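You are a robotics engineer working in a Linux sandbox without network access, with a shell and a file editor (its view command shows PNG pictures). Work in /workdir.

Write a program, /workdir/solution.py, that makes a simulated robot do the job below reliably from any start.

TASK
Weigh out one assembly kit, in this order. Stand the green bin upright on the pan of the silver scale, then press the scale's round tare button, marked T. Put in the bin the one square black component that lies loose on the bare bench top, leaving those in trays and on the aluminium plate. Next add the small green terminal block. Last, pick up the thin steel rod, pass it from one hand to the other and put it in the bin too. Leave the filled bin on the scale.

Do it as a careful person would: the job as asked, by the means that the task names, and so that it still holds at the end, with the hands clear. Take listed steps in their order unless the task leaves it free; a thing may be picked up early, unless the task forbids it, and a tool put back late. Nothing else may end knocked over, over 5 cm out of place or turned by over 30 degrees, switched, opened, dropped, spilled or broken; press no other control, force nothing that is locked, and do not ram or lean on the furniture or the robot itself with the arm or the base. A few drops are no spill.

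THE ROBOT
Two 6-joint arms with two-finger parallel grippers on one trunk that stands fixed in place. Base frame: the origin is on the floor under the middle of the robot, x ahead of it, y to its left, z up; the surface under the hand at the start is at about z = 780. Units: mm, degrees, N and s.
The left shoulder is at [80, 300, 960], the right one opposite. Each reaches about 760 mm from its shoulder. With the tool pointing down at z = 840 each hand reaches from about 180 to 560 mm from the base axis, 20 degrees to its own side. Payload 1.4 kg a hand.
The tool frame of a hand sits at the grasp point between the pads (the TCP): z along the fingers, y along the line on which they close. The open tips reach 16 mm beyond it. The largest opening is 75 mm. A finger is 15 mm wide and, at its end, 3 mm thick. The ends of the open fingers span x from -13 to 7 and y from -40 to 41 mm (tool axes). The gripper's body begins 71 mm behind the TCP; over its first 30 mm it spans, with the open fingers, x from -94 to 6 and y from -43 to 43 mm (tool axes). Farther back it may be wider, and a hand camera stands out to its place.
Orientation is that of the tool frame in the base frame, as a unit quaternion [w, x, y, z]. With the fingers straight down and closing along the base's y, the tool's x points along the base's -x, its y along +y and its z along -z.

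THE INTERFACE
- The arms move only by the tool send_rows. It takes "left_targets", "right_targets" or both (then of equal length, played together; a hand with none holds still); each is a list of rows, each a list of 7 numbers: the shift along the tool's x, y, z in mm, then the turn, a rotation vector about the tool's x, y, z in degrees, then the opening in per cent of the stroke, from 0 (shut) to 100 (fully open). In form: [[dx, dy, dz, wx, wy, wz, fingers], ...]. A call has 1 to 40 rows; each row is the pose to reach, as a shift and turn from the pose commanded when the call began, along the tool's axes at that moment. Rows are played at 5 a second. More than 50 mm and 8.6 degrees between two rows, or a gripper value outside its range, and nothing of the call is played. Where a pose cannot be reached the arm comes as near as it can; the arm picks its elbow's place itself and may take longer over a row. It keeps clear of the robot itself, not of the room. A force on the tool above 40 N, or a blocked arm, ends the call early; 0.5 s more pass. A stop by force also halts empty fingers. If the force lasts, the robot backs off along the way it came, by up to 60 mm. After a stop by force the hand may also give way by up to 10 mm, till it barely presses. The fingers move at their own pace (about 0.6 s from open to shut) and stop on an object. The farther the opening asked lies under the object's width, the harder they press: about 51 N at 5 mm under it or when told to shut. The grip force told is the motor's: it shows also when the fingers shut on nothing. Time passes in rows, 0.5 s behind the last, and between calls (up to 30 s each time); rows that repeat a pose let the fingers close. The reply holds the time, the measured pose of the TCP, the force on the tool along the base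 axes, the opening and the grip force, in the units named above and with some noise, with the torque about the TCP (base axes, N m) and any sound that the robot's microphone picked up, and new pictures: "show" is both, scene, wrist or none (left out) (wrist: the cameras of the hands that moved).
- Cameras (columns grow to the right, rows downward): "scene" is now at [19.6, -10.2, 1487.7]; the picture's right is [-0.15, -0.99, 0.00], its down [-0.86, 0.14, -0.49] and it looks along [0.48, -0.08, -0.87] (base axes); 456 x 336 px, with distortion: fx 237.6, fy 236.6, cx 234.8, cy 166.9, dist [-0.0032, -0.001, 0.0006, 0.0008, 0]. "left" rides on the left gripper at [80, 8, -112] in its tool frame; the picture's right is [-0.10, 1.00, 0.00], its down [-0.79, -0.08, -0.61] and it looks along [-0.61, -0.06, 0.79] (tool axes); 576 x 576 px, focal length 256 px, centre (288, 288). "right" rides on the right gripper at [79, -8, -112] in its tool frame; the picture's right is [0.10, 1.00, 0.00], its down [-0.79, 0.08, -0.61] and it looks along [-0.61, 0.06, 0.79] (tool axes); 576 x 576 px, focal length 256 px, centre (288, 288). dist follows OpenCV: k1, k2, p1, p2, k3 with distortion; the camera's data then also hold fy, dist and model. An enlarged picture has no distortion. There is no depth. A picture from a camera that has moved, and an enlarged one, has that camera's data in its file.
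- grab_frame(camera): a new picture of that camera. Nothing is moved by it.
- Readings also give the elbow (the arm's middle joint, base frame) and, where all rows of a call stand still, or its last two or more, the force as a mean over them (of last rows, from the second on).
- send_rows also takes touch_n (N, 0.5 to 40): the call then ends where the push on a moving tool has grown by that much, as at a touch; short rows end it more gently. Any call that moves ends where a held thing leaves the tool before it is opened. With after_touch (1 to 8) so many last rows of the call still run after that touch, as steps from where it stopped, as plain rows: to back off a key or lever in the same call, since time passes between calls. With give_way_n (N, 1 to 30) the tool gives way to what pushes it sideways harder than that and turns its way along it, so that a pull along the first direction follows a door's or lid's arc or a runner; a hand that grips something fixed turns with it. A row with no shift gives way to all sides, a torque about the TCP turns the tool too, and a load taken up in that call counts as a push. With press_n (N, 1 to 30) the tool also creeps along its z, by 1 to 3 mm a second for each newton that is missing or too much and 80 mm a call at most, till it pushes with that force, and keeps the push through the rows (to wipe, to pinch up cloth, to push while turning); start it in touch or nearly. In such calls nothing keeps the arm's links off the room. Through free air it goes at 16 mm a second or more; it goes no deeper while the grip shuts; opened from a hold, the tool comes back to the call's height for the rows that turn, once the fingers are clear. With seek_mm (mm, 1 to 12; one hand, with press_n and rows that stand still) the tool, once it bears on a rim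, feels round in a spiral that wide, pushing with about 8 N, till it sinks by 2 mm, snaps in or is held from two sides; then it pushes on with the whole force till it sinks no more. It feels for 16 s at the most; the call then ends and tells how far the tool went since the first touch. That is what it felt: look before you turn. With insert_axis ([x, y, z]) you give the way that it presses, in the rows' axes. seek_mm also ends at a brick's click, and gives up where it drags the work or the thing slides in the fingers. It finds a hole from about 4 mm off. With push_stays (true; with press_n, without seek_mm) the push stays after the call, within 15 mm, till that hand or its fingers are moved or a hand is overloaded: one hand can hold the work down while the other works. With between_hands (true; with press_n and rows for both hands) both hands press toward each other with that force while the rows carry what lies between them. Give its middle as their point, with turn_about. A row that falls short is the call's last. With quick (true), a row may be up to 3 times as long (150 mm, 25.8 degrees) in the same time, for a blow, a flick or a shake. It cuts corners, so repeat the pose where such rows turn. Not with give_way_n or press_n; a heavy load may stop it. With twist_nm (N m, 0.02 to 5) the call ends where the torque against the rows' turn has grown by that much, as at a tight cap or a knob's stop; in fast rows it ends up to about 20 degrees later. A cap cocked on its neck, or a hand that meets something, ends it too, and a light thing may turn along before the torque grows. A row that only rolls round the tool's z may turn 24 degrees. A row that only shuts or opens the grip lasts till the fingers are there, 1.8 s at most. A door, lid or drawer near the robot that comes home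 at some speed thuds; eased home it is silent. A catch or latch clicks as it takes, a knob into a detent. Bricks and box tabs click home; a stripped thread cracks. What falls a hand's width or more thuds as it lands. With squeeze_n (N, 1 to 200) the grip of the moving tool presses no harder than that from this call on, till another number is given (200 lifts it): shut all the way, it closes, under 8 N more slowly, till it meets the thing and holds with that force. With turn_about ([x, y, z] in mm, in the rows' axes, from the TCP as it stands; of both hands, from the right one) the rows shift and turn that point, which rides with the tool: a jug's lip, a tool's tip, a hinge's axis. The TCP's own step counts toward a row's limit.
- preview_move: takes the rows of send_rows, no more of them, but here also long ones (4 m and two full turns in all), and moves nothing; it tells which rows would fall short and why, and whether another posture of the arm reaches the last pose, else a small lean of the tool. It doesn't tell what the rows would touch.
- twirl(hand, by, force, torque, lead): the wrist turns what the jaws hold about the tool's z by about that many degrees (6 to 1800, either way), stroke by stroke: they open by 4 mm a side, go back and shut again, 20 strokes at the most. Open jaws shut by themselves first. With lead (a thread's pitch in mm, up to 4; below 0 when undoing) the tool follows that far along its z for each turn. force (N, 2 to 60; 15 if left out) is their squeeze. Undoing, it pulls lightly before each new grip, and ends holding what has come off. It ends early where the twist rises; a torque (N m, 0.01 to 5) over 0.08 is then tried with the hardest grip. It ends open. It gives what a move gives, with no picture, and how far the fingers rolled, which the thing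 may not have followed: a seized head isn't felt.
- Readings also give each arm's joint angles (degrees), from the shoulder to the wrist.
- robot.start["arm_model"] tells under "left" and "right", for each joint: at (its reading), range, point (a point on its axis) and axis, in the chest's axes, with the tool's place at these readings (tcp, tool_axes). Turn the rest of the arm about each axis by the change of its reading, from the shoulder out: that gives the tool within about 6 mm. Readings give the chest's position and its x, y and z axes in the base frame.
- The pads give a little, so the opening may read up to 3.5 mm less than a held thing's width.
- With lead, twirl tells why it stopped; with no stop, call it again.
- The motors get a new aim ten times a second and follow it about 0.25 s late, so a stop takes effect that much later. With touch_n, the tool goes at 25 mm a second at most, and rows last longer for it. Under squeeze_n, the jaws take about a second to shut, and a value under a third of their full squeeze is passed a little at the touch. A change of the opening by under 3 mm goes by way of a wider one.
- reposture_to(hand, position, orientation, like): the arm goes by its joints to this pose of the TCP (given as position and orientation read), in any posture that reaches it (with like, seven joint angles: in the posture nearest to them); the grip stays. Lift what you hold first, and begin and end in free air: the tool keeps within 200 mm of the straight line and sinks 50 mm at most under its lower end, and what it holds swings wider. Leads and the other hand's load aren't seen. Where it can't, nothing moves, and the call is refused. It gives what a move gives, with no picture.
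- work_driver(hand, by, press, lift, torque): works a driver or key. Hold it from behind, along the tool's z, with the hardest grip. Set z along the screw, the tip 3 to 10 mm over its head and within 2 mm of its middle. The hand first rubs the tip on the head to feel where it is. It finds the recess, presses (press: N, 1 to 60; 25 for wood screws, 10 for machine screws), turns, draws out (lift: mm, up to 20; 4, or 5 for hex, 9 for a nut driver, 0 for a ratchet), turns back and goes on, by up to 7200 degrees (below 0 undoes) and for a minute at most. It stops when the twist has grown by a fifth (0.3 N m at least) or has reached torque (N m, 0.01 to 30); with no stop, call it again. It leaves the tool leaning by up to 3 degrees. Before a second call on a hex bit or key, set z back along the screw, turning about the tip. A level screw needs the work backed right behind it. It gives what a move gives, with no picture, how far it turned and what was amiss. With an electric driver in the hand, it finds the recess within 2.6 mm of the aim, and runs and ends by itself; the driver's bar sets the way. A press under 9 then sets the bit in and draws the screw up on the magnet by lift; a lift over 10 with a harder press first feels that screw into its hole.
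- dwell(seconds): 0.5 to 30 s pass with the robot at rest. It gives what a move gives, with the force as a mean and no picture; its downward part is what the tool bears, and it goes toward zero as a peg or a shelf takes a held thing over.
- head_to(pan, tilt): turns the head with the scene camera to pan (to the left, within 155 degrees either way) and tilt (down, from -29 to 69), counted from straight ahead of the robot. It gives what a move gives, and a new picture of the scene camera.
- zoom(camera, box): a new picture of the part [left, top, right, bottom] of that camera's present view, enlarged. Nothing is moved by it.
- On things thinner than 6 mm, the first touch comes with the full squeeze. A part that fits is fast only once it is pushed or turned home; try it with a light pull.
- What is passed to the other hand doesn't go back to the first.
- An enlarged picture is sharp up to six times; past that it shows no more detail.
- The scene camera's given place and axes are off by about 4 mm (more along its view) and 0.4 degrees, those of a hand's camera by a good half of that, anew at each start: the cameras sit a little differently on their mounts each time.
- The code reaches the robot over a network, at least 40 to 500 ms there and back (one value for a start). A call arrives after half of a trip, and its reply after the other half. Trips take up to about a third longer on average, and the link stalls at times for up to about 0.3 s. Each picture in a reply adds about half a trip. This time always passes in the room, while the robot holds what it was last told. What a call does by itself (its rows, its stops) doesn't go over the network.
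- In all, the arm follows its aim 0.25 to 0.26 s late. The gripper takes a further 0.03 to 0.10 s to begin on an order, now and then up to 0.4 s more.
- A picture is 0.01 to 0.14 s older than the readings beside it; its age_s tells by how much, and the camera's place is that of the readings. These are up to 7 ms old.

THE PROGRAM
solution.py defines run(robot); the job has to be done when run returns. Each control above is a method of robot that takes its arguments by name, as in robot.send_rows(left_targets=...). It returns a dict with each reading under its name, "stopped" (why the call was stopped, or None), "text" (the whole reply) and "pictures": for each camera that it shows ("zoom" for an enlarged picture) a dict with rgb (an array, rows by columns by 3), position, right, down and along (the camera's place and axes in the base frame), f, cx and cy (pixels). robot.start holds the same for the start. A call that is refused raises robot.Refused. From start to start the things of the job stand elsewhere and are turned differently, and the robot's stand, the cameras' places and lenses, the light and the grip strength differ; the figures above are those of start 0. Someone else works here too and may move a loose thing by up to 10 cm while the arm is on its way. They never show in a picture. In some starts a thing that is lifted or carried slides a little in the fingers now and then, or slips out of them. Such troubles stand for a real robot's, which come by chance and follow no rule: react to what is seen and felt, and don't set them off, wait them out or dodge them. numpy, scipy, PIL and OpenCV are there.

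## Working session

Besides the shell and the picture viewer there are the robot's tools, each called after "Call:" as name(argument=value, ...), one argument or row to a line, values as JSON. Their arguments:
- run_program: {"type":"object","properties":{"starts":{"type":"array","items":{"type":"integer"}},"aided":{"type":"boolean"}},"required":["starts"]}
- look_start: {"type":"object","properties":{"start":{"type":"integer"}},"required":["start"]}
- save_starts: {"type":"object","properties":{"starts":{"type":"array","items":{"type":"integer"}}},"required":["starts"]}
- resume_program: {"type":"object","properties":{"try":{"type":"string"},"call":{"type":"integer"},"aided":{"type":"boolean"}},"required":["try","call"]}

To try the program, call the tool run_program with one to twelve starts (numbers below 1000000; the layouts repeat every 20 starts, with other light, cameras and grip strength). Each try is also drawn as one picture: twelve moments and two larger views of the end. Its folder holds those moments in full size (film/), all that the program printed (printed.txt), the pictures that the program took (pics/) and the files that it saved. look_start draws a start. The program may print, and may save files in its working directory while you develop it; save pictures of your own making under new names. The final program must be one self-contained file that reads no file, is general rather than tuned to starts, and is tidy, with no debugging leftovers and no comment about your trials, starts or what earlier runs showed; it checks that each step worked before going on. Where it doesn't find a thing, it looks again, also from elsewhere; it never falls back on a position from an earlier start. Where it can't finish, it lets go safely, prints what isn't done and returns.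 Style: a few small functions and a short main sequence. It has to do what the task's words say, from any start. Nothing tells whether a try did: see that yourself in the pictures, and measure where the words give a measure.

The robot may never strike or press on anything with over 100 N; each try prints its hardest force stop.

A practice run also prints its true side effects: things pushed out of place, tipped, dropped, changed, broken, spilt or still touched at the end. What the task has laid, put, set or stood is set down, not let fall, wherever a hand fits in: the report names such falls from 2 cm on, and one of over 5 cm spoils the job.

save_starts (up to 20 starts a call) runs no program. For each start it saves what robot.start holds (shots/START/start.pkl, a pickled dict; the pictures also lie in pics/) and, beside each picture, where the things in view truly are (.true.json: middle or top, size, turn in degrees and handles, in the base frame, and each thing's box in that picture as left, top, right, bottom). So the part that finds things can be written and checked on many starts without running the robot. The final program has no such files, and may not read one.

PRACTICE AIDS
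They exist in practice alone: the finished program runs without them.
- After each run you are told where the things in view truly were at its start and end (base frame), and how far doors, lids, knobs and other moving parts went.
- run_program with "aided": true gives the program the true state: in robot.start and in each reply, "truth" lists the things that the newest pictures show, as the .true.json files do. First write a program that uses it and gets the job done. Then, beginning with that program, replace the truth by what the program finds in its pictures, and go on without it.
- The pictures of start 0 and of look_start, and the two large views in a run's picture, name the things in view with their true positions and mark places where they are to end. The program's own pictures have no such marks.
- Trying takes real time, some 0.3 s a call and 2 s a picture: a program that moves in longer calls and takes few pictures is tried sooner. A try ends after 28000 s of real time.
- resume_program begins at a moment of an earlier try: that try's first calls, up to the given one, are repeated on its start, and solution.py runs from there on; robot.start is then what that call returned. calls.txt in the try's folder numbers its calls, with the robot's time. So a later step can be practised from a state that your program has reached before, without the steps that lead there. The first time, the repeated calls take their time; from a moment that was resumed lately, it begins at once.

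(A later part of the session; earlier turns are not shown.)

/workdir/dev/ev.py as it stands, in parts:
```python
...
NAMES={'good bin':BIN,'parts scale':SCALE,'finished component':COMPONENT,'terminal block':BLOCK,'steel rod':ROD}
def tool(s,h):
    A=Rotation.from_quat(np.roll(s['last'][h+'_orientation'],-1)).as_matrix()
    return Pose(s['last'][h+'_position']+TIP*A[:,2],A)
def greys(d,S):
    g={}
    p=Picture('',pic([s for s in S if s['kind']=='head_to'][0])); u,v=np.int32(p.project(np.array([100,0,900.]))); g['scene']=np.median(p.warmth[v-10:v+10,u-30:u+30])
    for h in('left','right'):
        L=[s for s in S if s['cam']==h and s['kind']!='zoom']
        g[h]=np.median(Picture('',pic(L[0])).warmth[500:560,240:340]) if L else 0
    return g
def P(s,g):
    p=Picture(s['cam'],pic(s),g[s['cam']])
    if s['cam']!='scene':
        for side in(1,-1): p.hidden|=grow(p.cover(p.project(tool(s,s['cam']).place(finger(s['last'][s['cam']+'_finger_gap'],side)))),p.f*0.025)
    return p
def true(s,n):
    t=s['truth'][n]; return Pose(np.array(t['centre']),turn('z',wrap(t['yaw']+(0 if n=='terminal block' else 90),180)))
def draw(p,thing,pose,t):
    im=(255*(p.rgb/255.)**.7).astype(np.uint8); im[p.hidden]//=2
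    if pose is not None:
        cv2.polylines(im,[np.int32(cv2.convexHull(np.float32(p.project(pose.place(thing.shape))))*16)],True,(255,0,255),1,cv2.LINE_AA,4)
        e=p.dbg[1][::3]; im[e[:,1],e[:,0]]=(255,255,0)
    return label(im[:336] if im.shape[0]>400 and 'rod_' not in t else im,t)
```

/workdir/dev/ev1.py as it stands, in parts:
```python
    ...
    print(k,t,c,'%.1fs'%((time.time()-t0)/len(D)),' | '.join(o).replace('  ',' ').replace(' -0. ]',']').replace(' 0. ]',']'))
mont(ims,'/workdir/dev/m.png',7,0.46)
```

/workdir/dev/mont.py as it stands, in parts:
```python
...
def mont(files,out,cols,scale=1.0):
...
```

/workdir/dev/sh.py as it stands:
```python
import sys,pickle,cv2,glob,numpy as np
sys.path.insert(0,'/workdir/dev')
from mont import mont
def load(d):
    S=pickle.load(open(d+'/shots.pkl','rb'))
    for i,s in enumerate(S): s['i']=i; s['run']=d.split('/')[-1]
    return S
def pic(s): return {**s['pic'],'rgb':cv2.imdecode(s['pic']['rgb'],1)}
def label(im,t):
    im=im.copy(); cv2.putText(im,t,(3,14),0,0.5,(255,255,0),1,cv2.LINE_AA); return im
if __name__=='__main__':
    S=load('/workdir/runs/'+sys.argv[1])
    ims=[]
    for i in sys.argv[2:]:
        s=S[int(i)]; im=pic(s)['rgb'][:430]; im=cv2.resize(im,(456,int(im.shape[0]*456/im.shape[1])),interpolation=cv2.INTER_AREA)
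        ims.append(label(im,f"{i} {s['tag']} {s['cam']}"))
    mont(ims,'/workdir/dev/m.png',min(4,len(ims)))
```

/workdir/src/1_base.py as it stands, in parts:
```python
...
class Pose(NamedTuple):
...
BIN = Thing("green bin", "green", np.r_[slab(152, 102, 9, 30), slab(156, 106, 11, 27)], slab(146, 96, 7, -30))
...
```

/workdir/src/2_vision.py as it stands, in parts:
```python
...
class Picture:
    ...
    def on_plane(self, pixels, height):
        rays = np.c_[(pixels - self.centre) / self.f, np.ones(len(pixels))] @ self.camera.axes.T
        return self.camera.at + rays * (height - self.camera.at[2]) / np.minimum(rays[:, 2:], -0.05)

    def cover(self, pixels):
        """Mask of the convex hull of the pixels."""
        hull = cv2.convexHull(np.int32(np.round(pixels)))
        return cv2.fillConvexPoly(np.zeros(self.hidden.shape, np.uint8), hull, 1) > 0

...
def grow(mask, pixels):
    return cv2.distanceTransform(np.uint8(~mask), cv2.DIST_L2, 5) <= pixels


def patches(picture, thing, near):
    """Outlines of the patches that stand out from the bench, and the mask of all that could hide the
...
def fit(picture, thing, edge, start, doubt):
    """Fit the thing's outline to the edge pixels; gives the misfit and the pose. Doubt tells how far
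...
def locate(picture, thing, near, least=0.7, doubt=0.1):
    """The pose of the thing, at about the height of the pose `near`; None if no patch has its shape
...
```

Call:
run_program(
  starts=[7,3,5,16,10,6],
  aided=true,
)

```text
start 7: the program ran to its end; ended at 115 s after 90 calls; force stops 0; side effects: none; picture: runs/007_start7/film.png
truly, at the start (base frame, mm): good bin middle [500.0, 150.0, 810.0], turned -90.0 degrees; parts scale pan top [538.0, -50.0, 798.0], turned -90.0 degrees; parts scale tare button middle [434.0, -105.0, 799.0], slid to -0.0 (shut 0.0, open 2.0); finished component middle [360.0, 110.0, 783.0], turned -90.0 degrees; terminal block middle [570.0, -210.0, 787.0], turned -90.0 degrees; steel rod middle [410.0, -220.0, 783.0], turned -90.0 degrees; parts scale middle [520.0, -50.0, 789.0], turned -90.0 degrees; batch card middle [585.0, -335.0, 780.0], turned -87.0 degrees
truly, at the end (base frame, mm): good bin middle [542.0, -48.0, 828.0], turned -90.0 degrees; parts scale pan top [538.0, -50.0, 798.0], turned -90.0 degrees; parts scale tare button middle [434.0, -105.0, 799.0], slid to -0.0 (shut 0.0, open 2.0); finished component middle [360.0, 110.0, 783.0], turned -90.0 degrees; terminal block middle [570.0, -210.0, 787.0], turned -90.0 degrees; steel rod middle [410.0, -220.0, 783.0], turned -90.0 degrees; batch card middle [585.0, -335.0, 780.0], turned -87.0 degrees
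truly, parts that move: parts scale tare button slides from 0 (shut) to 2 (open) mm: -0 at the start, -0 to -0 on the way, -0 at the end; first near bristle tuft turns from 0 (shut) to 50 (open) degrees: 0 at the start, 0 to 0 on the way, 0 at the end; first near bristle tips slides from 0 (shut) to 28 (open) mm: -0 at the start, -0 to -0 on the way, -0 at the end; first left bristle tuft turns from 0 (shut) to 50 (open) degrees: 0 at the start, 0 to 0 on the way, 0 at the end; first left bristle tips slides from 0 (shut) to 28 (open) mm: -0 at the start, -0 to -0 on the way, -0 at the end
Trying again: the right hand does not see its target where it was.
Trying again: the right hand does not see its target where it was.
Trying again: the right hand does not see its target where it was.
Trying again: the right hand does not see its target where it was.
Trying again: the right hand does not see its target where it was.
Trying again: the right hand does not see its target where it was.
Stopped, as it failed at every attempt. Not done: tare the scale; add the black component; add the terminal block; pass the rod over and add it; leave the filled bin on the scale.

start 3: the program ran to its end; ended at 364 s after 314 calls; force stops 0; side effects: none; picture: runs/007_start3/film.png
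truly, at the start (base frame, mm): good bin middle [450.0, 250.0, 810.0], turned -90.0 degrees; parts scale pan top [488.0, 50.0, 798.0], turned -90.0 degrees; parts scale tare button middle [384.0, -5.0, 799.0], slid to -0.0 (shut 0.0, open 2.0); finished component middle [310.0, 210.0, 783.0], turned -90.0 degrees; terminal block middle [520.0, -110.0, 787.0], turned -90.0 degrees; steel rod middle [360.0, -120.0, 783.0], turned -90.0 degrees; batch card middle [535.0, -235.0, 780.0], turned -87.0 degrees; finished component middle [658.0, -375.0, 807.0], turned -89.0 degrees; upper front blister tray middle [637.0, -441.0, 805.0], turned -90.0 degrees; blister tray middle [637.0, -441.0, 788.0], turned -90.0 degrees; finished component middle [701.0, -375.0, 807.0], turned -90.0 degrees; finished component middle [701.0, -408.0, 807.0], turned -89.0 degrees; finished component middle [744.0, -374.0, 807.0], turned -90.0 degrees; parts scale middle [470.0, 50.0, 789.0], turned -90.0 degrees; finished component middle [744.0, -407.0, 807.0], turned -89.0 degrees; second near bristle tuft middle [764.0, -238.0, 895.0], turned to -0.0 degrees (shut 0.0, open 50.0)
truly, at the end (base frame, mm): good bin middle [490.0, 57.0, 828.0], turned -91.0 degrees; parts scale pan top [488.0, 50.0, 798.0], turned -90.0 degrees; parts scale tare button middle [384.0, -5.0, 799.0], slid to -0.0 (shut 0.0, open 2.0); finished component middle [451.0, 56.0, 805.0], turned -91.0 degrees; terminal block middle [525.0, -120.0, 787.0], turned -84.0 degrees; steel rod middle [360.0, -120.0, 783.0], turned -90.0 degrees; hex key middle [525.0, -640.0, 782.0], turned -75.0 degrees; batch card middle [535.0, -235.0, 780.0], turned -87.0 degrees; finished component middle [615.0, -441.0,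 790.0], turned -89.0 degrees; upper front blister tray middle [637.0, -441.0, 805.0], turned -90.0 degrees; blister tray middle [637.0, -441.0, 788.0], turned -90.0 degrees; finished component middle [658.0, -441.0, 807.0], turned -88.0 degrees; finished component middle [658.0, -375.0, 807.0], turned -89.0 degrees; reject bin middle [660.0, 440.0, 810.0], turned -90.0 degrees
truly, parts that move: parts scale tare button slides from 0 (shut) to 2 (open) mm: -0 at the start, -0 to 2 on the way, -0 at the end; second near bristle tuft turns from 0 (shut) to 50 (open) degrees: -0 at the start, -0 to -0 on the way, -0 at the end; second near bristle tips slides from 0 (shut) to 28 (open) mm: -0 at the start, -0 to -0 on the way, -0 at the end; first near bristle tuft turns from 0 (shut) to 50 (open) degrees: 0 at the start, 0 to 0 on the way, 0 at the end; first near bristle tips slides from 0 (shut) to 28 (open) mm: -0 at the start, -0 to -0 on the way, -0 at the end; first left bristle tuft turns from 0 (shut) to 50 (open) degrees: 0 at the start, 0 to 0 on the way, 0 at the end; first left bristle tips slides from 0 (shut) to 28 (open) mm: -0 at the start, -0 to -0 on the way, -0 at the end; second left bristle tips slides from 0 (shut) to 28 (open) mm: -0 at the start, -0 to -0 on the way, -0 at the end
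Trying again: the right hand does not see its target where it was.
Trying again: the right hand does not see its target where it was.
Trying again: the right hand does not see its target where it was.
Trying again: the right hand does not see its target where it was.
Trying again: the terminal block is not between the fingers.
Trying again: the terminal block is not between the fingers.
Stopped, as it failed at every attempt. Not done: add the terminal block; pass the rod over and add it; leave the filled bin on the scale.

start 5: the program ran to its end; ended at 167 s after 166 calls; force stops 0; side effects: none; picture: runs/007_start5/film.png
truly, at the start (base frame, mm): good bin middle [350.0, 100.0, 810.0], turned -90.0 degrees; parts scale pan top [388.0, -100.0, 798.0], turned -90.0 degrees; parts scale tare button middle [284.0, -155.0, 799.0], slid to -0.0 (shut 0.0, open 2.0); finished component middle [210.0, 60.0, 783.0], turned -90.0 degrees; terminal block middle [420.0, -260.0, 787.0], turned -90.0 degrees; steel rod middle [260.0, -270.0, 783.0], turned -90.0 degrees; parts scale middle [370.0, -100.0, 789.0], turned -90.0 degrees; batch card middle [435.0, -385.0, 780.0], turned -87.0 degrees; reject bin middle [560.0, 290.0, 810.0], turned -90.0 degrees; first near bristle tips middle [664.0, -356.0, 927.0], slid to -0.0 (shut 0.0, open 28.0); first left bristle tips middle [683.0, -331.0, 928.0], slid to -0.0 (shut 0.0, open 28.0); first near bristle tuft middle [664.0, -356.0, 895.0], turned to 0.0 degrees (shut 0.0, open 50.0); first left bristle tuft middle [683.0, -331.0, 896.0], turned to 0.0 degrees (shut 0.0, open 50.0); raw component middle [668.0, -217.0, 787.0], turned -83.0 degrees; second left bristle tips middle [717.0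, -335.0, 928.0], slid to -0.0 (shut 0.0, open 28.0); raw component middle [668.0, -165.0, 787.0], turned -89.0 degrees
truly, at the end (base frame, mm): good bin middle [391.0, -95.0, 828.0], turned -91.0 degrees; parts scale pan top [388.0, -100.0, 798.0], turned -90.0 degrees; parts scale tare button middle [284.0, -155.0, 799.0], slid to -0.0 (shut 0.0, open 2.0); finished component middle [210.0, 60.0, 783.0], turned -90.0 degrees; terminal block middle [420.0, -260.0, 787.0], turned -90.0 degrees; steel rod middle [260.0, -270.0, 783.0], turned -90.0 degrees; batch card middle [435.0, -385.0, 780.0], turned -87.0 degrees; finished component middle [558.0, -525.0, 807.0], turned -89.0 degrees; finished component middle [515.0, -591.0, 790.0], turned -89.0 degrees; upper front blister tray middle [536.0, -591.0, 805.0], turned -90.0 degrees; blister tray middle [536.0, -591.0, 788.0], turned -90.0 degrees; finished component middle [558.0, -591.0, 807.0], turned -88.0 degrees; reject bin middle [560.0, 290.0, 810.0], turned -90.0 degrees; finished component middle [601.0, -525.0, 807.0], turned -90.0 degrees; parts scale middle [370.0, -100.0, 789.0], turned -90.0 degrees; finished component middle [601.0, -558.0, 807.0], turned -89.0 degrees
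truly, parts that move: parts scale tare button slides from 0 (shut) to 2 (open) mm: -0 at the start, -0 to 2 on the way, -0 at the end; first near bristle tips slides from 0 (shut) to 28 (open) mm: -0 at the start, -0 to -0 on the way, -0 at the end; first left bristle tips slides from 0 (shut) to 28 (open) mm: -0 at the start, -0 to -0 on the way, -0 at the end; first near bristle tuft turns from 0 (shut) to 50 (open) degrees: 0 at the start, 0 to 0 on the way, 0 at the end; first left bristle tuft turns from 0 (shut) to 50 (open) degrees: 0 at the start, 0 to 0 on the way, 0 at the end; second left bristle tips slides from 0 (shut) to 28 (open) mm: -0 at the start, -0 to -0 on the way, -0 at the end; second near bristle tips slides from 0 (shut) to 28 (open) mm: -0 at the start, -0 to -0 on the way, -0 at the end
Trying again: the black component is not between the fingers.
Trying again: the black component is not between the fingers.
Trying again: the black component is not between the fingers.
Trying again: the black component is not between the fingers.
Trying again: the black component is not between the fingers.
Trying again: the black component is not between the fingers.
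Stopped, as it failed at every attempt. Not done: add the black component; add the terminal block; pass the rod over and add it; leave the filled bin on the scale.

start 16: the program ran to its end; ended at 320 s after 280 calls; force stops 0; side effects: none; picture: runs/007_start16/film.png
truly, at the start (base frame, mm): good bin middle [500.0, 300.0, 810.0], turned -90.0 degrees; parts scale pan top [538.0, 100.0, 798.0], turned -90.0 degrees; parts scale tare button middle [434.0, 45.0, 799.0], slid to -0.0 (shut 0.0, open 2.0); finished component middle [360.0, 260.0, 783.0], turned -90.0 degrees; terminal block middle [570.0, -60.0, 787.0], turned -90.0 degrees; steel rod middle [410.0, -70.0, 783.0], turned -90.0 degrees; batch card middle [585.0, -185.0, 780.0], turned -87.0 degrees; finished component middle [665.0, -391.0, 790.0], turned -89.0 degrees; upper front blister tray middle [687.0, -391.0, 805.0], turned -90.0 degrees; blister tray middle [687.0, -391.0, 788.0], turned -90.0 degrees; finished component middle [708.0, -325.0, 807.0], turned -89.0 degrees; finished component middle [708.0, -391.0, 807.0], turned -88.0 degrees; hex key middle [575.0, -590.0, 782.0], turned -75.0 degrees; finished component middle [751.0, -325.0, 807.0], turned -90.0 degrees; finished component middle [751.0, -358.0, 807.0], turned -89.0 degrees; parts scale middle [520.0, 100.0, 789.0], turned -90.0 degrees
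truly, at the end (base frame, mm): good bin middle [539.0, 102.0, 828.0], turned -92.0 degrees; parts scale pan top [538.0, 100.0, 798.0], turned -90.0 degrees; parts scale tare button middle [434.0, 45.0, 799.0], slid to -0.0 (shut 0.0, open 2.0); finished component middle [497.0, 100.0, 805.0], turned -90.0 degrees; terminal block middle [551.0, 120.0, 809.0], turned -30.0 degrees; steel rod middle [533.0, 101.0, 805.0], turned 55.0 degrees; hex key middle [575.0, -590.0, 782.0], turned -75.0 degrees
truly, parts that move: parts scale tare button slides from 0 (shut) to 2 (open) mm: -0 at the start, -0 to 2 on the way, -0 at the end; bench power switch turns from 0 (shut) to 90 (open) degrees: 90 at the start, 90 to 90 on the way, 90 at the end; nip button slides from 0 (shut) to 4 (open) mm: -0 at the start, -0 to -0 on the way, -0 at the end; first near bristle tips slides from 0 (shut) to 28 (open) mm: -0 at the start, -0 to -0 on the way, -0 at the end; first near bristle tuft turns from 0 (shut) to 50 (open) degrees: 0 at the start, 0 to 0 on the way, 0 at the end; first left bristle tuft turns from 0 (shut) to 50 (open) degrees: 0 at the start, 0 to 0 on the way, 0 at the end; first left bristle tips slides from 0 (shut) to 28 (open) mm: -0 at the start, -0 to -0 on the way, -0 at the end; second near bristle tips slides from 0 (shut) to 28 (open) mm: -0 at the start, -0 to -0 on the way, -0 at the end
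Trying again: the left hand does not see its target where it was.
The kit is weighed out.

start 10: the program ran to its end; ended at 256 s after 224 calls; force stops 0; side effects: none; picture: runs/007_start10/film.png
truly, at the start (base frame, mm): good bin middle [450.0, 100.0, 810.0], turned -90.0 degrees; parts scale pan top [488.0, -100.0, 798.0], turned -90.0 degrees; parts scale tare button middle [384.0, -155.0, 799.0], slid to -0.0 (shut 0.0, open 2.0); finished component middle [310.0, 60.0, 783.0], turned -90.0 degrees; terminal block middle [520.0, -260.0, 787.0], turned -90.0 degrees; steel rod middle [360.0, -270.0, 783.0], turned -90.0 degrees; parts scale middle [470.0, -100.0, 789.0], turned -90.0 degrees; batch card middle [535.0, -385.0, 780.0], turned -87.0 degrees; reject bin middle [660.0, 290.0, 810.0], turned -90.0 degrees
truly, at the end (base frame, mm): good bin middle [486.0, -96.0, 828.0], turned -91.0 degrees; parts scale pan top [488.0, -100.0, 798.0], turned -90.0 degrees; parts scale tare button middle [384.0, -155.0, 799.0], slid to -0.0 (shut 0.0, open 2.0); finished component middle [488.0, -106.0, 805.0], turned -90.0 degrees; terminal block middle [448.0, -93.0, 809.0], turned -89.0 degrees; steel rod middle [491.0, -89.0, 811.0], turned -121.0 degrees; batch card middle [535.0, -385.0, 780.0], turned -87.0 degrees; finished component middle [615.0, -591.0, 790.0], turned -89.0 degrees; parts scale middle [470.0, -100.0, 789.0], turned -90.0 degrees; finished component middle [658.0, -525.0, 807.0], turned -89.0 degrees; upper front blister tray middle [636.0, -591.0, 805.0], turned -90.0 degrees
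truly, parts that move: parts scale tare button slides from 0 (shut) to 2 (open) mm: -0 at the start, -0 to 2 on the way, -0 at the end; first near bristle tuft turns from 0 (shut) to 50 (open) degrees: 0 at the start, 0 to 0 on the way, 0 at the end; first left bristle tuft turns from 0 (shut) to 50 (open) degrees: 0 at the start, 0 to 0 on the way, 0 at the end; first near bristle tips slides from 0 (shut) to 28 (open) mm: -0 at the start, -0 to -0 on the way, -0 at the end; first left bristle tips slides from 0 (shut) to 28 (open) mm: -0 at the start, -0 to -0 on the way, -0 at the end; second near bristle tips slides from 0 (shut) to 28 (open) mm: -0 at the start, -0 to -0 on the way, -0 at the end; second near bristle tuft turns from 0 (shut) to 50 (open) degrees: -0 at the start, -0 to -0 on the way, -0 at the end
The kit is weighed out.

start 6: the program ran to its end; ended at 230 s after 233 calls; force stops 0; side effects: none; picture: runs/007_start6/film.png
truly, at the start (base frame, mm): good bin middle [450.0, 200.0, 810.0], turned -90.0 degrees; parts scale pan top [488.0, 0.0, 798.0], turned -90.0 degrees; parts scale tare button middle [384.0, -55.0, 799.0], slid to -0.0 (shut 0.0, open 2.0); finished component middle [310.0, 160.0, 783.0], turned -90.0 degrees; terminal block middle [520.0, -160.0, 787.0], turned -90.0 degrees; steel rod middle [360.0, -170.0, 783.0], turned -90.0 degrees; parts scale middle [470.0, 0.0, 789.0], turned -90.0 degrees; batch card middle [535.0, -285.0, 780.0], turned -87.0 degrees
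truly, at the end (base frame, mm): good bin middle [489.0, -3.0, 828.0], turned -91.0 degrees; parts scale pan top [488.0, 0.0, 798.0], turned -90.0 degrees; parts scale tare button middle [384.0, -55.0, 799.0], slid to -0.0 (shut 0.0, open 2.0); finished component middle [454.0, -5.0, 805.0], turned -91.0 degrees; terminal block middle [492.0, -5.0, 809.0], turned -91.0 degrees; steel rod middle [491.0, -4.0, 819.0], turned 158.0 degrees; batch card middle [535.0, -285.0, 780.0], turned -87.0 degrees; finished component middle [615.0, -491.0, 790.0], turned -89.0 degrees; upper front blister tray middle [636.0, -491.0, 805.0], turned -90.0 degrees; hex key middle [525.0, -690.0, 782.0], turned -75.0 degrees; blister tray middle [636.0, -491.0, 788.0], turned -90.0 degrees; finished component middle [658.0, -425.0, 807.0], turned -89.0 degrees; finished component middle [658.0, -491.0, 807.0], turned -88.0 degrees; reject bin middle [660.0, 390.0, 810.0], turned -90.0 degrees
truly, parts that move: parts scale tare button slides from 0 (shut) to 2 (open) mm: -0 at the start, -0 to 2 on the way, -0 at the end; first near bristle tuft turns from 0 (shut) to 50 (open) degrees: 0 at the start, 0 to 0 on the way, 0 at the end; first near bristle tips slides from 0 (shut) to 28 (open) mm: -0 at the start, -0 to -0 on the way, -0 at the end; first left bristle tuft turns from 0 (shut) to 50 (open) degrees: 0 at the start, 0 to 0 on the way, 0 at the end; first left bristle tips slides from 0 (shut) to 28 (open) mm: -0 at the start, -0 to -0 on the way, -0 at the end; second near bristle tips slides from 0 (shut) to 28 (open) mm: -0 at the start, -0 to -0 on the way, -0 at the end; second near bristle tuft turns from 0 (shut) to 50 (open) degrees: -0 at the start, -0 to -0 on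 the way, -0 at the end; second left bristle tips slides from 0 (shut) to 28 (open) mm: -0 at the start, -0 to -0 on the way, -0 at the end
Trying again: the right hand does not see its target where it was.
The kit is weighed out.
```

```bash
cd /workdir && cat > dev/lg.sh <<'E'
#!/bin/bash
# condensed log: moves only when they carry a message
grep -v -E '^[lr] [0-9.]+ aim .* gap [0-9.-]+ *$' /workdir/runs/$1/log.txt | awk '/TRUE/{k=$2 $3; if(k==pk){last=$0; next} if(last)print last; last=""; pk=k; print; next} {if(last)print last; last=""; pk=""; print}' | sed -E 's/array\(//g; s/np.float64\(//g; s/[()\x27,]//g; s/  +/ /g; s/\[ /[/g; s/\[-?0\. -?0\.\] //' | awk '/^ PIC/{if(p)print p; p=" #"$2; next} {print p $0; p=""}' | cut -c1-${2:-200}
E
dev/lg.sh 007_start7 | sed -n '/tare/,$p' | head -8; echo; dev/lg.sh 007_start3 | grep -B3 MISSED | head -40; echo; dev/lg.sh 007_start5 | grep -B5 MISSED | head -12; echo;  dev/lg.sh 007_start16 | grep -B5 -A8 MISSED; echo;  dev/lg.sh 007_start6 | grep -B4 MISSED
```

```text
STEP tare
 #11
 #12 LOC button -10.33 13.67 0.48
MISSED the right hand does not see its target where it was
STEP tare
 #13
 #14 LOC button -10.67 14.0 0.46
MISSED the right hand does not see its target where it was

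 #33 LOC green bin right [500. 50.9 827.6] 2.0 [1.2 6. ] d [7.6 -10.9 -0.4] m0.99 c29
 TRUE terminal block [524.0 70.0 889.0] -32.0 27
 #34 LOC green bin right None
MISSED the right hand does not see its target where it was
--
 #41 LOC green bin right [500.6 50.1 827.8] 1.9 [1.3 5.9] d [8.2 -11.6 -0.2] m0.98 c58
 TRUE terminal block [524.0 67.0 890.0] -32.0 26
 #42 LOC green bin right None
MISSED the right hand does not see its target where it was
--
 TRUE terminal block [521.0 -118.0 898.0] -84.0 0
 TRUE terminal block [518.0 70.0 900.0] -36.0 26
 #49 LOC green bin right None
MISSED the right hand does not see its target where it was
--
 #52 LOC terminal block scene [525.1 -115.8 787. ] -84.5 d [0.1 -0.2 0. ] m0.93 c8
 #53 LOC terminal block right [524.6 -121.2 787. ] -78.6 d [-0.6 -5.4 -0. ] m0.70 c30
 #54 LOC terminal block right None
MISSED the right hand does not see its target where it was
--
 #59 LOC terminal block right [525.2 -121.9 787. ] -79.0 d [1. -1.2 -0. ] m0.72 c31
 LOWERED True [-0.4 0.1 -2.5]
 #60 LOC terminal block right None
MISSED the terminal block is not between the fingers
--
 #65 LOC terminal block right [524.8 -120.4 787. ] -79.1 d [1.2 -0.6 -0. ] m0.70 c32
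 LOWERED True [0.8 0.7 -2.4]
 #66 LOC terminal block right None
MISSED the terminal block is not between the fingers

 #18 LOC black component left [206.5 52.1 783. ] -0.8 d [2.6 -5.5 0. ] m0.93 c21
 #19 LOC black component left [206.5 52.3 783. ] -0.2 d [0. 0.2 0. ] m0.91 c25
 SHORT
 LOWERED True [-0.7 3.8 38.7]
 #20 LOC black component left [206.7 52.8 783. ] 0.4 d [0.2 0.5 0. ] m0.93 c24
MISSED the black component is not between the fingers
--
 #24 LOC black component left [206.7 52.6 783. ] 0.1 d [2.5 -5.1 0. ] m0.94 c24
 #25 LOC black component left [206.8 52.7 783. ] 0.7 d [0.1 0.1 0. ] m0.93 c25
 SHORT
 LOWERED True [-2.3 5.1 40.9]
 #26 LOC black component left [206.9 52.7 783. ] 0.4 d [0.1 0. 0. ] m0.92 c24

 #4 LOC green bin scene [496.7 297.4 810. ] 0.0 d [96.7 117.4 -0. ] m0.98 c5
 #5 LOC green bin scene [497.1 297.3 810. ] -0.2 d [0.5 -0.1 -0. ] m0.99 c8
 TRUE good bin [506.0 303.0 810.0] -90.0 0
 TRUE good bin [581.0 342.0 810.0] -90.0 0
 #6 LOC green bin left [576.8 340.5 815.7] -1.3 [0.5 -1.8] d [79.6 43.2 5.7] m1.00 c6
MISSED the left hand does not see its target where it was
STEP stand_bin
 #7 LOC scale scene [515. 98.9 789. ] -0.2 [0.1 0. ] d [0. 0.2 -0. ] m0.98 c11
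 #8 LOC scale scene [515. 98.8 789. ] -0.1 [0.2 0. ] d [0. -0.1 -0. ] m0.98 c12
 #9 LOC green bin scene [576.7 337.8 810. ] -0.6 d [79.5 40.5 -0. ] m0.98 c10
 #10 LOC green bin scene [576.5 337.8 810. ] -0.5 d [-0.2 -0.1 -0. ] m0.99 c10
 #11 LOC green bin left [576.8 342.4 813.4] -0.4 [0. -2.1] d [0.3 4.6 3.4] m0.99 c8
 #12 LOC green bin left [576.7 343.1 813.3] -0.4 [0.2 -2.3] d [-0.1 1.8 -0.2] m1.00 c9
 LOWERED False [0.9 0.4 -1.6]

 #24 LOC terminal block scene [514.7 -164.9 787. ] 89.4 d [0.1 -0.1 0. ] m0.90 c6
 TRUE terminal block [584.0 -177.0 787.0] -113.0 0
 TRUE terminal block [596.0 -180.0 787.0] -114.0 0
 #25 LOC terminal block right [593.9 -176. 787. ] 65.2 d [79.2 -11.1 0. ] m0.82 c8
MISSED the right hand does not see its target where it was
```

```bash
cd /workdir && grep -B6 -A6 -m1 SHORT runs/007_start5/log.txt | cut -c1-220; cat > dev/v.py <<'E'
from ev import *
# v.py run:idx[:thing] ...   shows the picture and its masks
ims=[]; L={}
for a in sys.argv[1:]:
    r,i,*k=a.split(':'); d='/workdir/runs/'+r.replace('/','_start')
    if d not in L: S=load(d); L[d]=S,greys(d,S)
    S,g=L[d]; s=S[int(i)]; p=P(s,g); im=(255*(p.rgb/255.)**.6).astype(np.uint8)
    if k:
        n=[x for x in NAMES if k[0] in x][0]; th=NAMES[n]
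        T=true(s,n) if n in s['truth'] else Pose(np.array([*tool(s,s['cam']).at[:2],785]) if s['cam']!='scene' else p.on_plane(np.array([[228,167.]]),785)[0])
        o,h=patches(p,th,T); im[h]=im[h]*[.7,.5,.5]
        for c in o: im[c[::2,1],c[::2,0]]=(255,255,0)
    if s['cam']!='scene' and s['kind']!='zoom': im=im[:335,60:516] if not k or k[0]=='bin' else cv2.resize(im[130:298,174:402],None,fx=2,fy=2,interpolation=cv2.INTER_NEAREST)
    elif s['cam']!='scene': im=cv2.resize(im,(335,335),interpolation=cv2.INTER_AREA)
    ims.append(label(im,a))
mont(ims,'/workdir/dev/m.png',min(3,len(ims)))
E
cd dev; python3 v.py 007/7:12 007/3:33:bin 007/3:34:bin 007/3:49:bin 007/3:53:block 007/3:60:block && echo OK
```

```text
   LOC black component left (array([206.5,  52.1, 783. ]), np.float64(-0.8), array([ 0., -0.]), 'd', array([ 2.6, -5.5,  0. ]), 'm0.93 c21')
l 68.3 aim [200.2  57.7 801.3] err [ 5.6 -1.6 17.5] [-1.5 -1.3  1.5] F [ 0.7 -0.7  2.6] gap 53.4  
   PIC 19 call 70 pick black component left
   LOC black component left (array([206.5,  52.3, 783. ]), np.float64(-0.2), array([ 0., -0.]), 'd', array([0. , 0.2, 0. ]), 'm0.91 c25')
l 69.2 aim [200.9  53.9 792.5] err [ 4.9  2.2 26.3] [-1.8 -1.6  2.1] F [ 0.2 -0.8  1.4] gap 53.4  
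l 70.0 aim [201.7  50.1 775.1] err [ 4.1  6.  43.6] [-2.1 -1.9  2.6] F [-0.2  0.3  0.9] gap 53.4  
   SHORT
   LOWERED True [-0.7  3.8 38.7]
l 70.8 aim [205.8  56.1 823.7] err [-1.2  2.5 -4.6] [0.5 0.3 0.1] F [ 0.3 -0.1 -0.3] gap 53.4  
   PIC 20 call 74 pick black component left
   LOC black component left (array([206.7,  52.8, 783. ]), np.float64(0.4), array([ 0., -0.]), 'd', array([0.2, 0.5, 0. ]), 'm0.93 c24')
MISSED the black component is not between the fingers
l 72.5 aim [204.6  58.6 895. ] err [-0.7  2.9 -7.6] [1.  0.5 0.1] F [ 0.5 -0.4 -1.9] gap 53.4  
OK
```

View /workdir/dev/m.png

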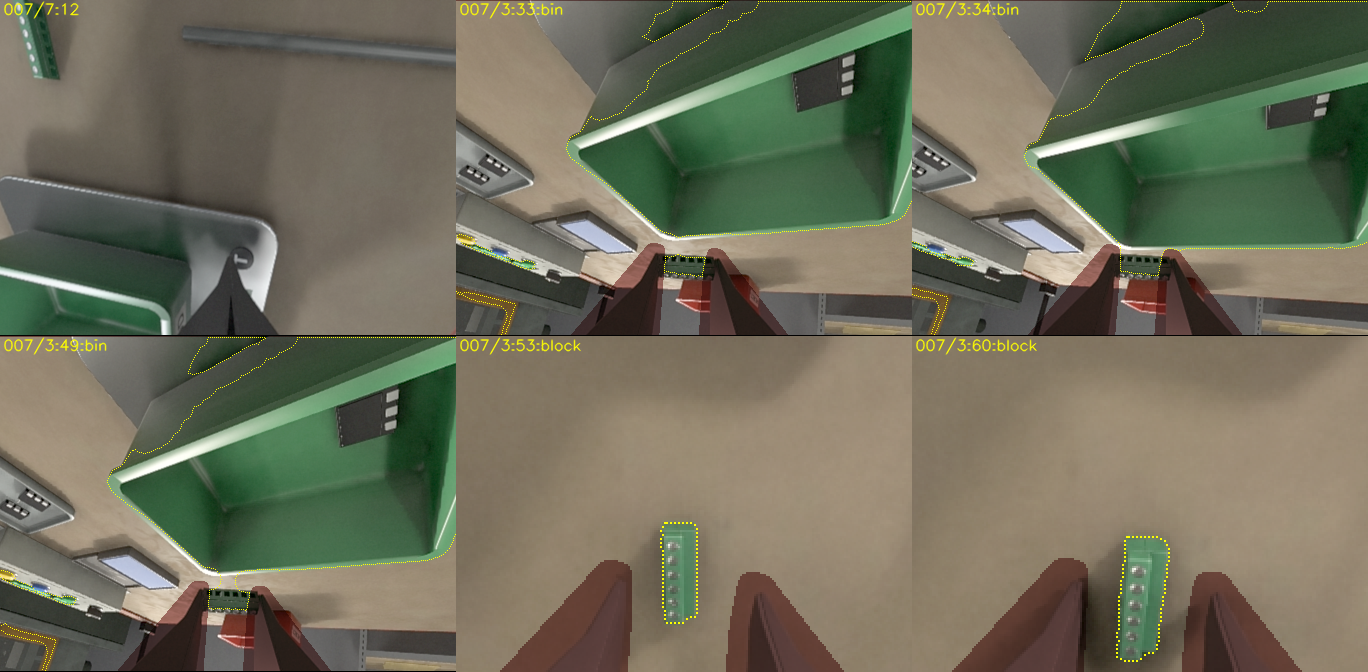

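```bash
cd /workdir/dev && cat > t5.py <<'E'
from ev import *
d='/workdir/runs/007_start3'; S=load(d); g=greys(d,S); ims=[]
for i in (33,34,49):
    s=S[i]; p=P(s,g); T=true(s,'good bin'); o,h=patches(p,BIN,T); o=max(o,key=len)
    outer = grow(~p.cover(o), 4) & ~grow(h,2); e=o[outer[o[:,1],o[:,0]]]
    c,r=fit(p,BIN,e[::3],T,3); print(len(e),len(o),c,r.at-T.at,locate(p,BIN,T,.1,3) and p.dbg[0])
    p.dbg=0,e; ims.append(draw(p,BIN,r,str(i)))
mont(ims,'m.png',3,.8)
E
python3 t5.py; cd ..; dev/lg.sh 007_start10 150 | grep -v 'scene' | sed -n '/add steel/,$p'; for s in 6 16; do dev/lg.sh 007_start$s 150 | grep -v 'scene' | sed -n '/raised/,$p'; done
```

```text
535 1000 28.64139517015581 [10.  -6.1 -0.4] 0.9898405099228992
229 1345 96.62569270996407 [  5.6 -15.8   5.3] None
289 1108 69.98851498134579 [ 7.9 -0.2  4.5] None
STEP add steel rod
 #32
 #35 LOC steel rod right [359.5 -265.4 783. ] -1.2 d [1.9 8.1 0. ] m0.97 c7
 #36 LOC steel rod right [360.1 -265.8 783. ] -1.2 d [0.5 -0.4 0. ] m0.92 c7
 LOWERED True [0.9 0.3 -1. ]
 #37 LOC steel rod right [359.4 -265. 783. ] -1.1 d [-0.7 0.8 0. ] m0.95 c8
 TRUE steel rod [359.0 -268.0 823.0] -90.0 1
 TRUE steel rod [340.0 -302.0 817.0] -86.0 50
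 #38
 #39 LOC raised [339.6 -309. 821.7] -1.5301362412192436 d [-0.4 -9. 1.7]
 #40
 #41 LOC raised [340. -310.2 821.1] -1.004119941684532 d [0.3 -1.2 -0.6]
 #42 SPOT Spotx=0 y=0 lift=0 yaw=-30 pitch=35 roll=10
 TRUE steel rod [339.0 -302.0 880.0] -86.0 52
 TRUE steel rod [484.0 -102.0 895.0] 18.0 94
 #43 LOC green bin left [489. -97. 838.2] -3.7 [2. -2.2] d [-0.1 4.8 10.2] m0.99 c25
 #44 LOC green bin left [489.5 -94.1 838.9] -5.4 [2.4 -0.7] d [-0.6 4.1 0.7] m1.00 c13
 TRUE steel rod [486.0 -95.0 893.0] 14.0 94
 TRUE steel rod [489.0 -94.0 851.0] 107.0 96
 TRUE good bin [486.0 -96.0 828.0] -91.0 0
 TRUE finished component [487.0 -99.0 805.0] -92.0 0
 TRUE terminal block [449.0 -91.0 809.0] -91.0 0
 TRUE steel rod [485.0 -91.0 826.0] 114.0 96
 TRUE finished component [490.0 -103.0 805.0] -92.0 0
 TRUE steel rod [489.0 -95.0 826.0] 109.0 96
 LOWERED True [2.2 -2.1 1.5]
 TRUE finished component [489.0 -107.0 805.0] -90.0 0
 TRUE terminal block [448.0 -93.0 809.0] -89.0 0
 TRUE steel rod [492.0 -90.0 811.0] -121.0 9
 #45 DISPLAY 0.58
STEP stand_bin
 #42 LOC raised [345.8 -202.3 821. ] -1.8403762228339375 d [5.8 -2.3 1. ]
 #43
 #44 LOC raised [345.7 -200.3 822.9] -1.9384032284847534 d [-0.1 2. 1.9]
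 #45 SPOT Spotx=0 y=0 lift=0 yaw=-30 pitch=20 roll=0
 TRUE steel rod [340.0 -198.0 887.0] -90.0 55
 TRUE steel rod [482.0 -10.0 894.0] -81.0 89
 #46 LOC green bin left [491.9 -4.1 831.2] -3.2 [2.4 0.3] d [5.1 4.4 3.2] m0.99 c6
 TRUE steel rod [489.0 -5.0 889.0] -60.0 89
 #47 LOC green bin left [491.7 -1.5 833.7] -6.3 [5.8 -1.4] d [-1.5 2.5 2.5] m0.99 c23
 TRUE steel rod [489.0 -3.0 888.0] -76.0 89
 TRUE steel rod [491.0 -4.0 827.0] -83.0 89
 LOWERED True [1. -1.1 8. ]
 TRUE terminal block [492.0 -5.0 809.0] -91.0 0
 TRUE steel rod [491.0 -4.0 819.0] 66.0 90
 #48 DISPLAY 0.56
STEP stand_bin
 #45 LOC raised [394.2 -111.9 826. ] -0.4636030848922109 d [-5.8 -11.9 6. ]
 #46
 #47 LOC raised [392.6 -112.5 826.7] -0.10334371849380194 d [-1.5 -0.6 0.7]
 #48 SPOT Spotx=0 y=0 lift=0 yaw=-30 pitch=20 roll=0
 TRUE steel rod [393.0 -101.0 881.0] -88.0 48
 TRUE steel rod [534.0 109.0 890.0] -111.0 79
 #49 LOC green bin left [538.4 110.3 838.5] -3.9 [2.6 -1. ] d [1.6 3.4 10.5] m0.99 c19
 TRUE steel rod [539.0 111.0 894.0] -108.0 80
 #50 LOC green bin left [538.3 113.6 840.9] -5.6 [5. -4.] d [-1.5 3.9 2.4] m0.99 c25
 TRUE steel rod [539.0 115.0 892.0] -113.0 79
 TRUE steel rod [539.0 114.0 849.0] 166.0 86
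 TRUE good bin [539.0 110.0 828.0] -91.0 0
 TRUE finished component [504.0 112.0 805.0] -90.0 0
 TRUE steel rod [538.0 115.0 837.0] 156.0 87
 TRUE steel rod [543.0 114.0 819.0] 165.0 86
 SHORT
 TRUE steel rod [540.0 115.0 818.0] 170.0 85
 TRUE steel rod [539.0 115.0 815.0] 177.0 85
 LOWERED False [-1. -0. -12.5]
 TRUE good bin [541.0 114.0 828.0] -93.0 0
 TRUE finished component [501.0 112.0 805.0] -95.0 0
 TRUE terminal block [552.0 131.0 809.0] -31.0 0
 TRUE steel rod [539.0 117.0 805.0] 47.0 90
 TRUE good bin [537.0 116.0 828.0] -93.0 0
 TRUE finished component [495.0 114.0 805.0] -90.0 0
 TRUE terminal block [549.0 133.0 809.0] -31.0 0
 TRUE steel rod [533.0 118.0 805.0] 55.0 90
 SHORT
 #51 DISPLAY 0.59
STEP stand_bin
 #56 LOC green bin left [535.4 114.7 833.9] -4.3 [0.5 -2.1] d [1.7 -0. 5.9] m0.99 c21
 #57 LOC green bin left [535.1 114.7 834.5] -4.7 [0.8 -1.8] d [-0.6 1.1 0.6] m0.99 c13
 LOWERED False [0.3 -0. 0.8]
 TRUE finished component [494.0 117.0 805.0] -93.0 0
 TRUE good bin [532.0 118.0 842.0] -95.0 2
 TRUE finished component [490.0 118.0 821.0] -93.0 2
 TRUE terminal block [544.0 135.0 823.0] -33.0 2
 TRUE steel rod [528.0 121.0 820.0] -131.0 71
 TRUE good bin [535.0 117.0 855.0] -95.0 0
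 TRUE finished component [493.0 118.0 832.0] -93.0 0
 TRUE terminal block [548.0 135.0 836.0] -33.0 0
 TRUE steel rod [531.0 120.0 832.0] -128.0 71
 TRUE good bin [537.0 104.0 857.0] -92.0 1
 TRUE finished component [495.0 102.0 834.0] -91.0 1
 TRUE terminal block [549.0 121.0 838.0] -31.0 1
 TRUE steel rod [532.0 105.0 834.0] 56.0 98
 TRUE good bin [538.0 104.0 850.0] -92.0 1
 TRUE finished component [497.0 102.0 828.0] -90.0 1
 TRUE terminal block [550.0 122.0 832.0] -30.0 1
 TRUE steel rod [532.0 103.0 827.0] 56.0 160
 TRUE good bin [541.0 103.0 846.0] -92.0 1
 TRUE finished component [500.0 101.0 823.0] -90.0 1
 TRUE terminal block [553.0 121.0 827.0] -30.0 1
 TRUE steel rod [535.0 101.0 823.0] 56.0 162
 TRUE good bin [538.0 104.0 836.0] -92.0 1
 TRUE finished component [496.0 102.0 813.0] -90.0 1
 TRUE terminal block [549.0 122.0 817.0] -30.0 1
 TRUE steel rod [531.0 103.0 813.0] 56.0 159
 TRUE good bin [538.0 104.0 832.0] -92.0 1
 TRUE finished component [497.0 102.0 809.0] -90.0 1
 TRUE terminal block [550.0 122.0 813.0] -30.0 1
 TRUE steel rod [532.0 103.0 809.0] 56.0 160
 TRUE good bin [539.0 104.0 830.0] -92.0 1
 TRUE finished component [497.0 102.0 807.0] -90.0 1
 TRUE terminal block [551.0 122.0 811.0] -30.0 1
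 TRUE steel rod [533.0 103.0 807.0] 56.0 159
 LOWERED True [1.3 -1.2 -0.9]
STEP stand_bin
```

View /workdir/dev/m.png

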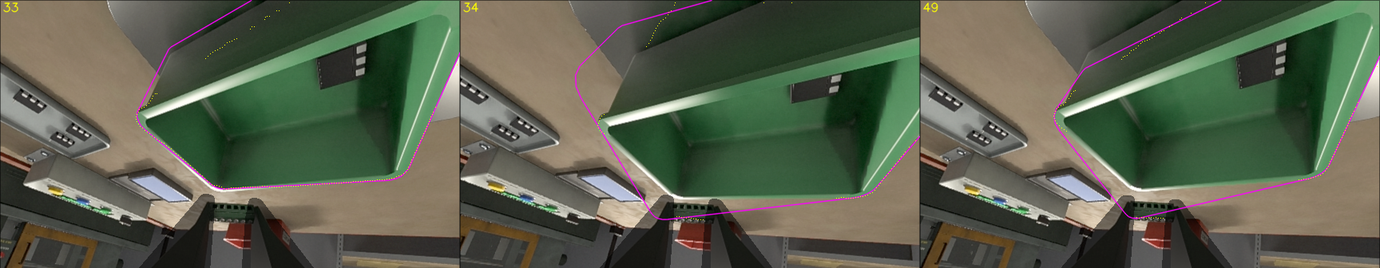

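```bash
cd /workdir/dev && cat > t5.py <<'E'
from ev import *
ims=[]
for a in sys.argv[1:]:
    r,i=a.split(':'); d='/workdir/runs/'+r.replace('/','_start'); S=load(d); g=greys(d,S)
    s=S[int(i)]; p=P(s,g); T=true(s,'good bin'); r=locate(p,BIN,T,.1,3); print(a,r.at-T.at,tool(s,s['cam']).at,T.at)
    ims.append(draw(p,BIN,r,a)[:,60:480])
mont(ims,'m.png',3,1.2)
E
python3 t5.py 007/16:49 007/16:50 007/6:47 007/10:43 007/10:44 007/6:46;  grep -A26 'PIC 50 ' ../runs/007_start16/log.txt | grep '^l' | cut -c1-150
```

```text
007/16:49 [-1.5  2.3 10.6] [536.6 108.  884.2] [540. 108. 828.]
007/16:50 [-1.6  5.5 12.6] [541.5 108.5 888.2] [540. 108. 828.]
007/6:47 [2.7 1.5 5.6] [494.3  -3.3 880.7] [489.  -3. 828.]
007/10:43 [ 2.   2.  10.2] [ 488.6 -101.9  887.6] [487. -99. 828.]
007/10:44 [ 2.6  4.8 10.7] [ 490.7 -100.   887.1] [487. -99. 828.]
007/6:46 [ 2.9 -1.1  3.2] [488.   -8.2 885.7] [489.  -3. 828.]
l 252.3 aim [541.8 113.2 882.4] err [-1.1 -0.4  3.1] [ 0.1 -0.3  0.3] F [-11.4   3.7  -2.7] gap 4.6  
l 253.8 aim [542.1 112.  850. ] err [ 0.  -0.1  6.9] [ 0.  -0.2  0.2] F [ 1.7 -1.3  2.9] gap 4.6  
l 255.0 aim [540.9 111.6 831.9] err [ 0.5 -0.6  9.8] [-0.3 -0.1  0.1] F [ 3.8 -1.8  3.4] gap 4.8  
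l 256.1 aim [540.5 112.2 821.4] err [ 0.  -0.8  9. ] [-0.6 -0.4  0.1] F [ 0.2 -0.3  1.2] gap 5.0  
l 257.0 aim [540.9 112.4 816.5] err [-1.5 -0.2  4.9] [-0.4 -0.   0.3] F [-2.2  0.9  0.4] gap 4.8  
l 257.9 aim [542.4 111.8 812.5] err [-2.   0.   5.6] [-0.2  0.3  0.4] F [-6.4  3.1  0.2] gap 4.8  
l 258.9 aim [542.9 111.5 808.5] err [ 3.  -1.2  7.9] [-0.5 -0.7  0.1] F [ 1.4 -0.7  2. ] gap 4.8  
l 259.8 aim [538.  112.8 804.5] err [ 9.7 -3.7 10.9] [-1.  -2.1 -0.2] F [ 4.4 -1.8  2.6] gap 4.8  
l 260.7 aim [531.3 115.3 800.5] err [15.8 -6.4 13.6] [-1.6 -3.3 -0.3] F [ 2.3 -1.2  2.9] gap 4.8  
l 261.6 aim [525.2 118.  796.5] err [21.6 -9.  17.3] [-2.3 -4.8 -0.4] F [ 7.2 -2.1  2.7] gap 4.8  
l 262.6 aim [519.3 120.6 792.5] err [ 24.4 -10.9  18.9] [-2.8 -5.6 -0.3] F [ 2.8 -0.2  4. ] gap 4.8  
l 263.6 aim [541.  111.6 807.5] err [-0.8 -1.4  2.1] [-0.1  0.1  0.1] F [-8.7  2.6  3.7] gap 4.8  
```

View /workdir/dev/m.png

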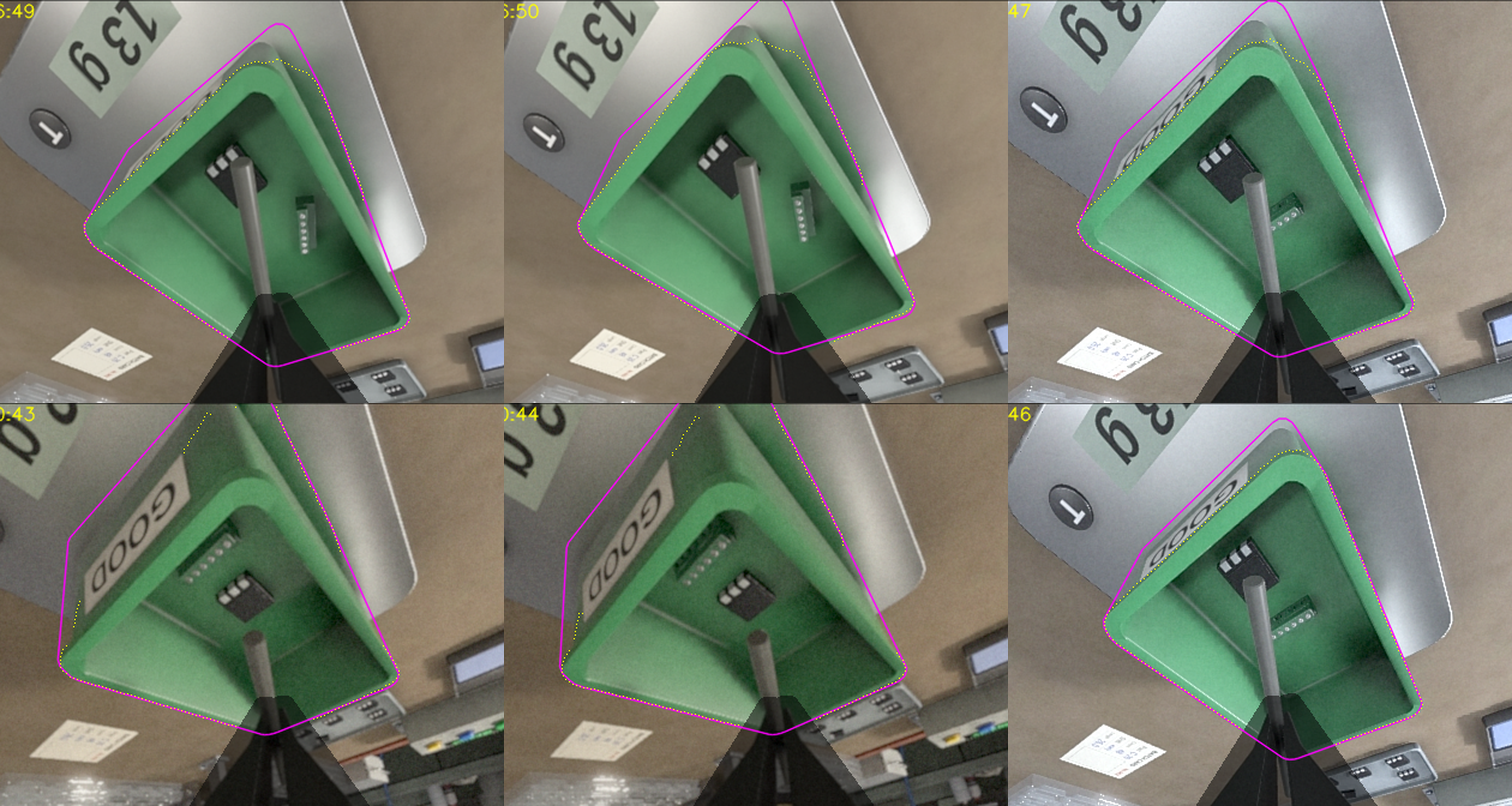

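```bash
cd /workdir/dev && cat > t6.py <<'E'
from ev import *
A=[];B=[]
for a in sys.argv[1:]:
    r,i=a.split(':'); d='/workdir/runs/'+r.replace('/','_start'); S=load(d)
    q=cv2.GaussianBlur(np.float32(pic(S[int(i)])['rgb']),(0,0),1)[:330,90:450]; l=np.log(q+4)
    f=lambda q:q[...,1]-(q[...,0]+q[...,2])/2
    c=lambda v:cv2.applyColorMap(np.uint8(np.clip(v*255,0,255)),cv2.COLORMAP_TURBO)[...,::-1].copy()
    A.append(c(f(l))); B.append(c(f(q)/70))
mont(A+B,'m.png',len(A),.8)
E
python3 t6.py 007/16:50 007/6:47 007/10:44 007/3:34 007/16:12 && echo OK
```

```text
OK
```

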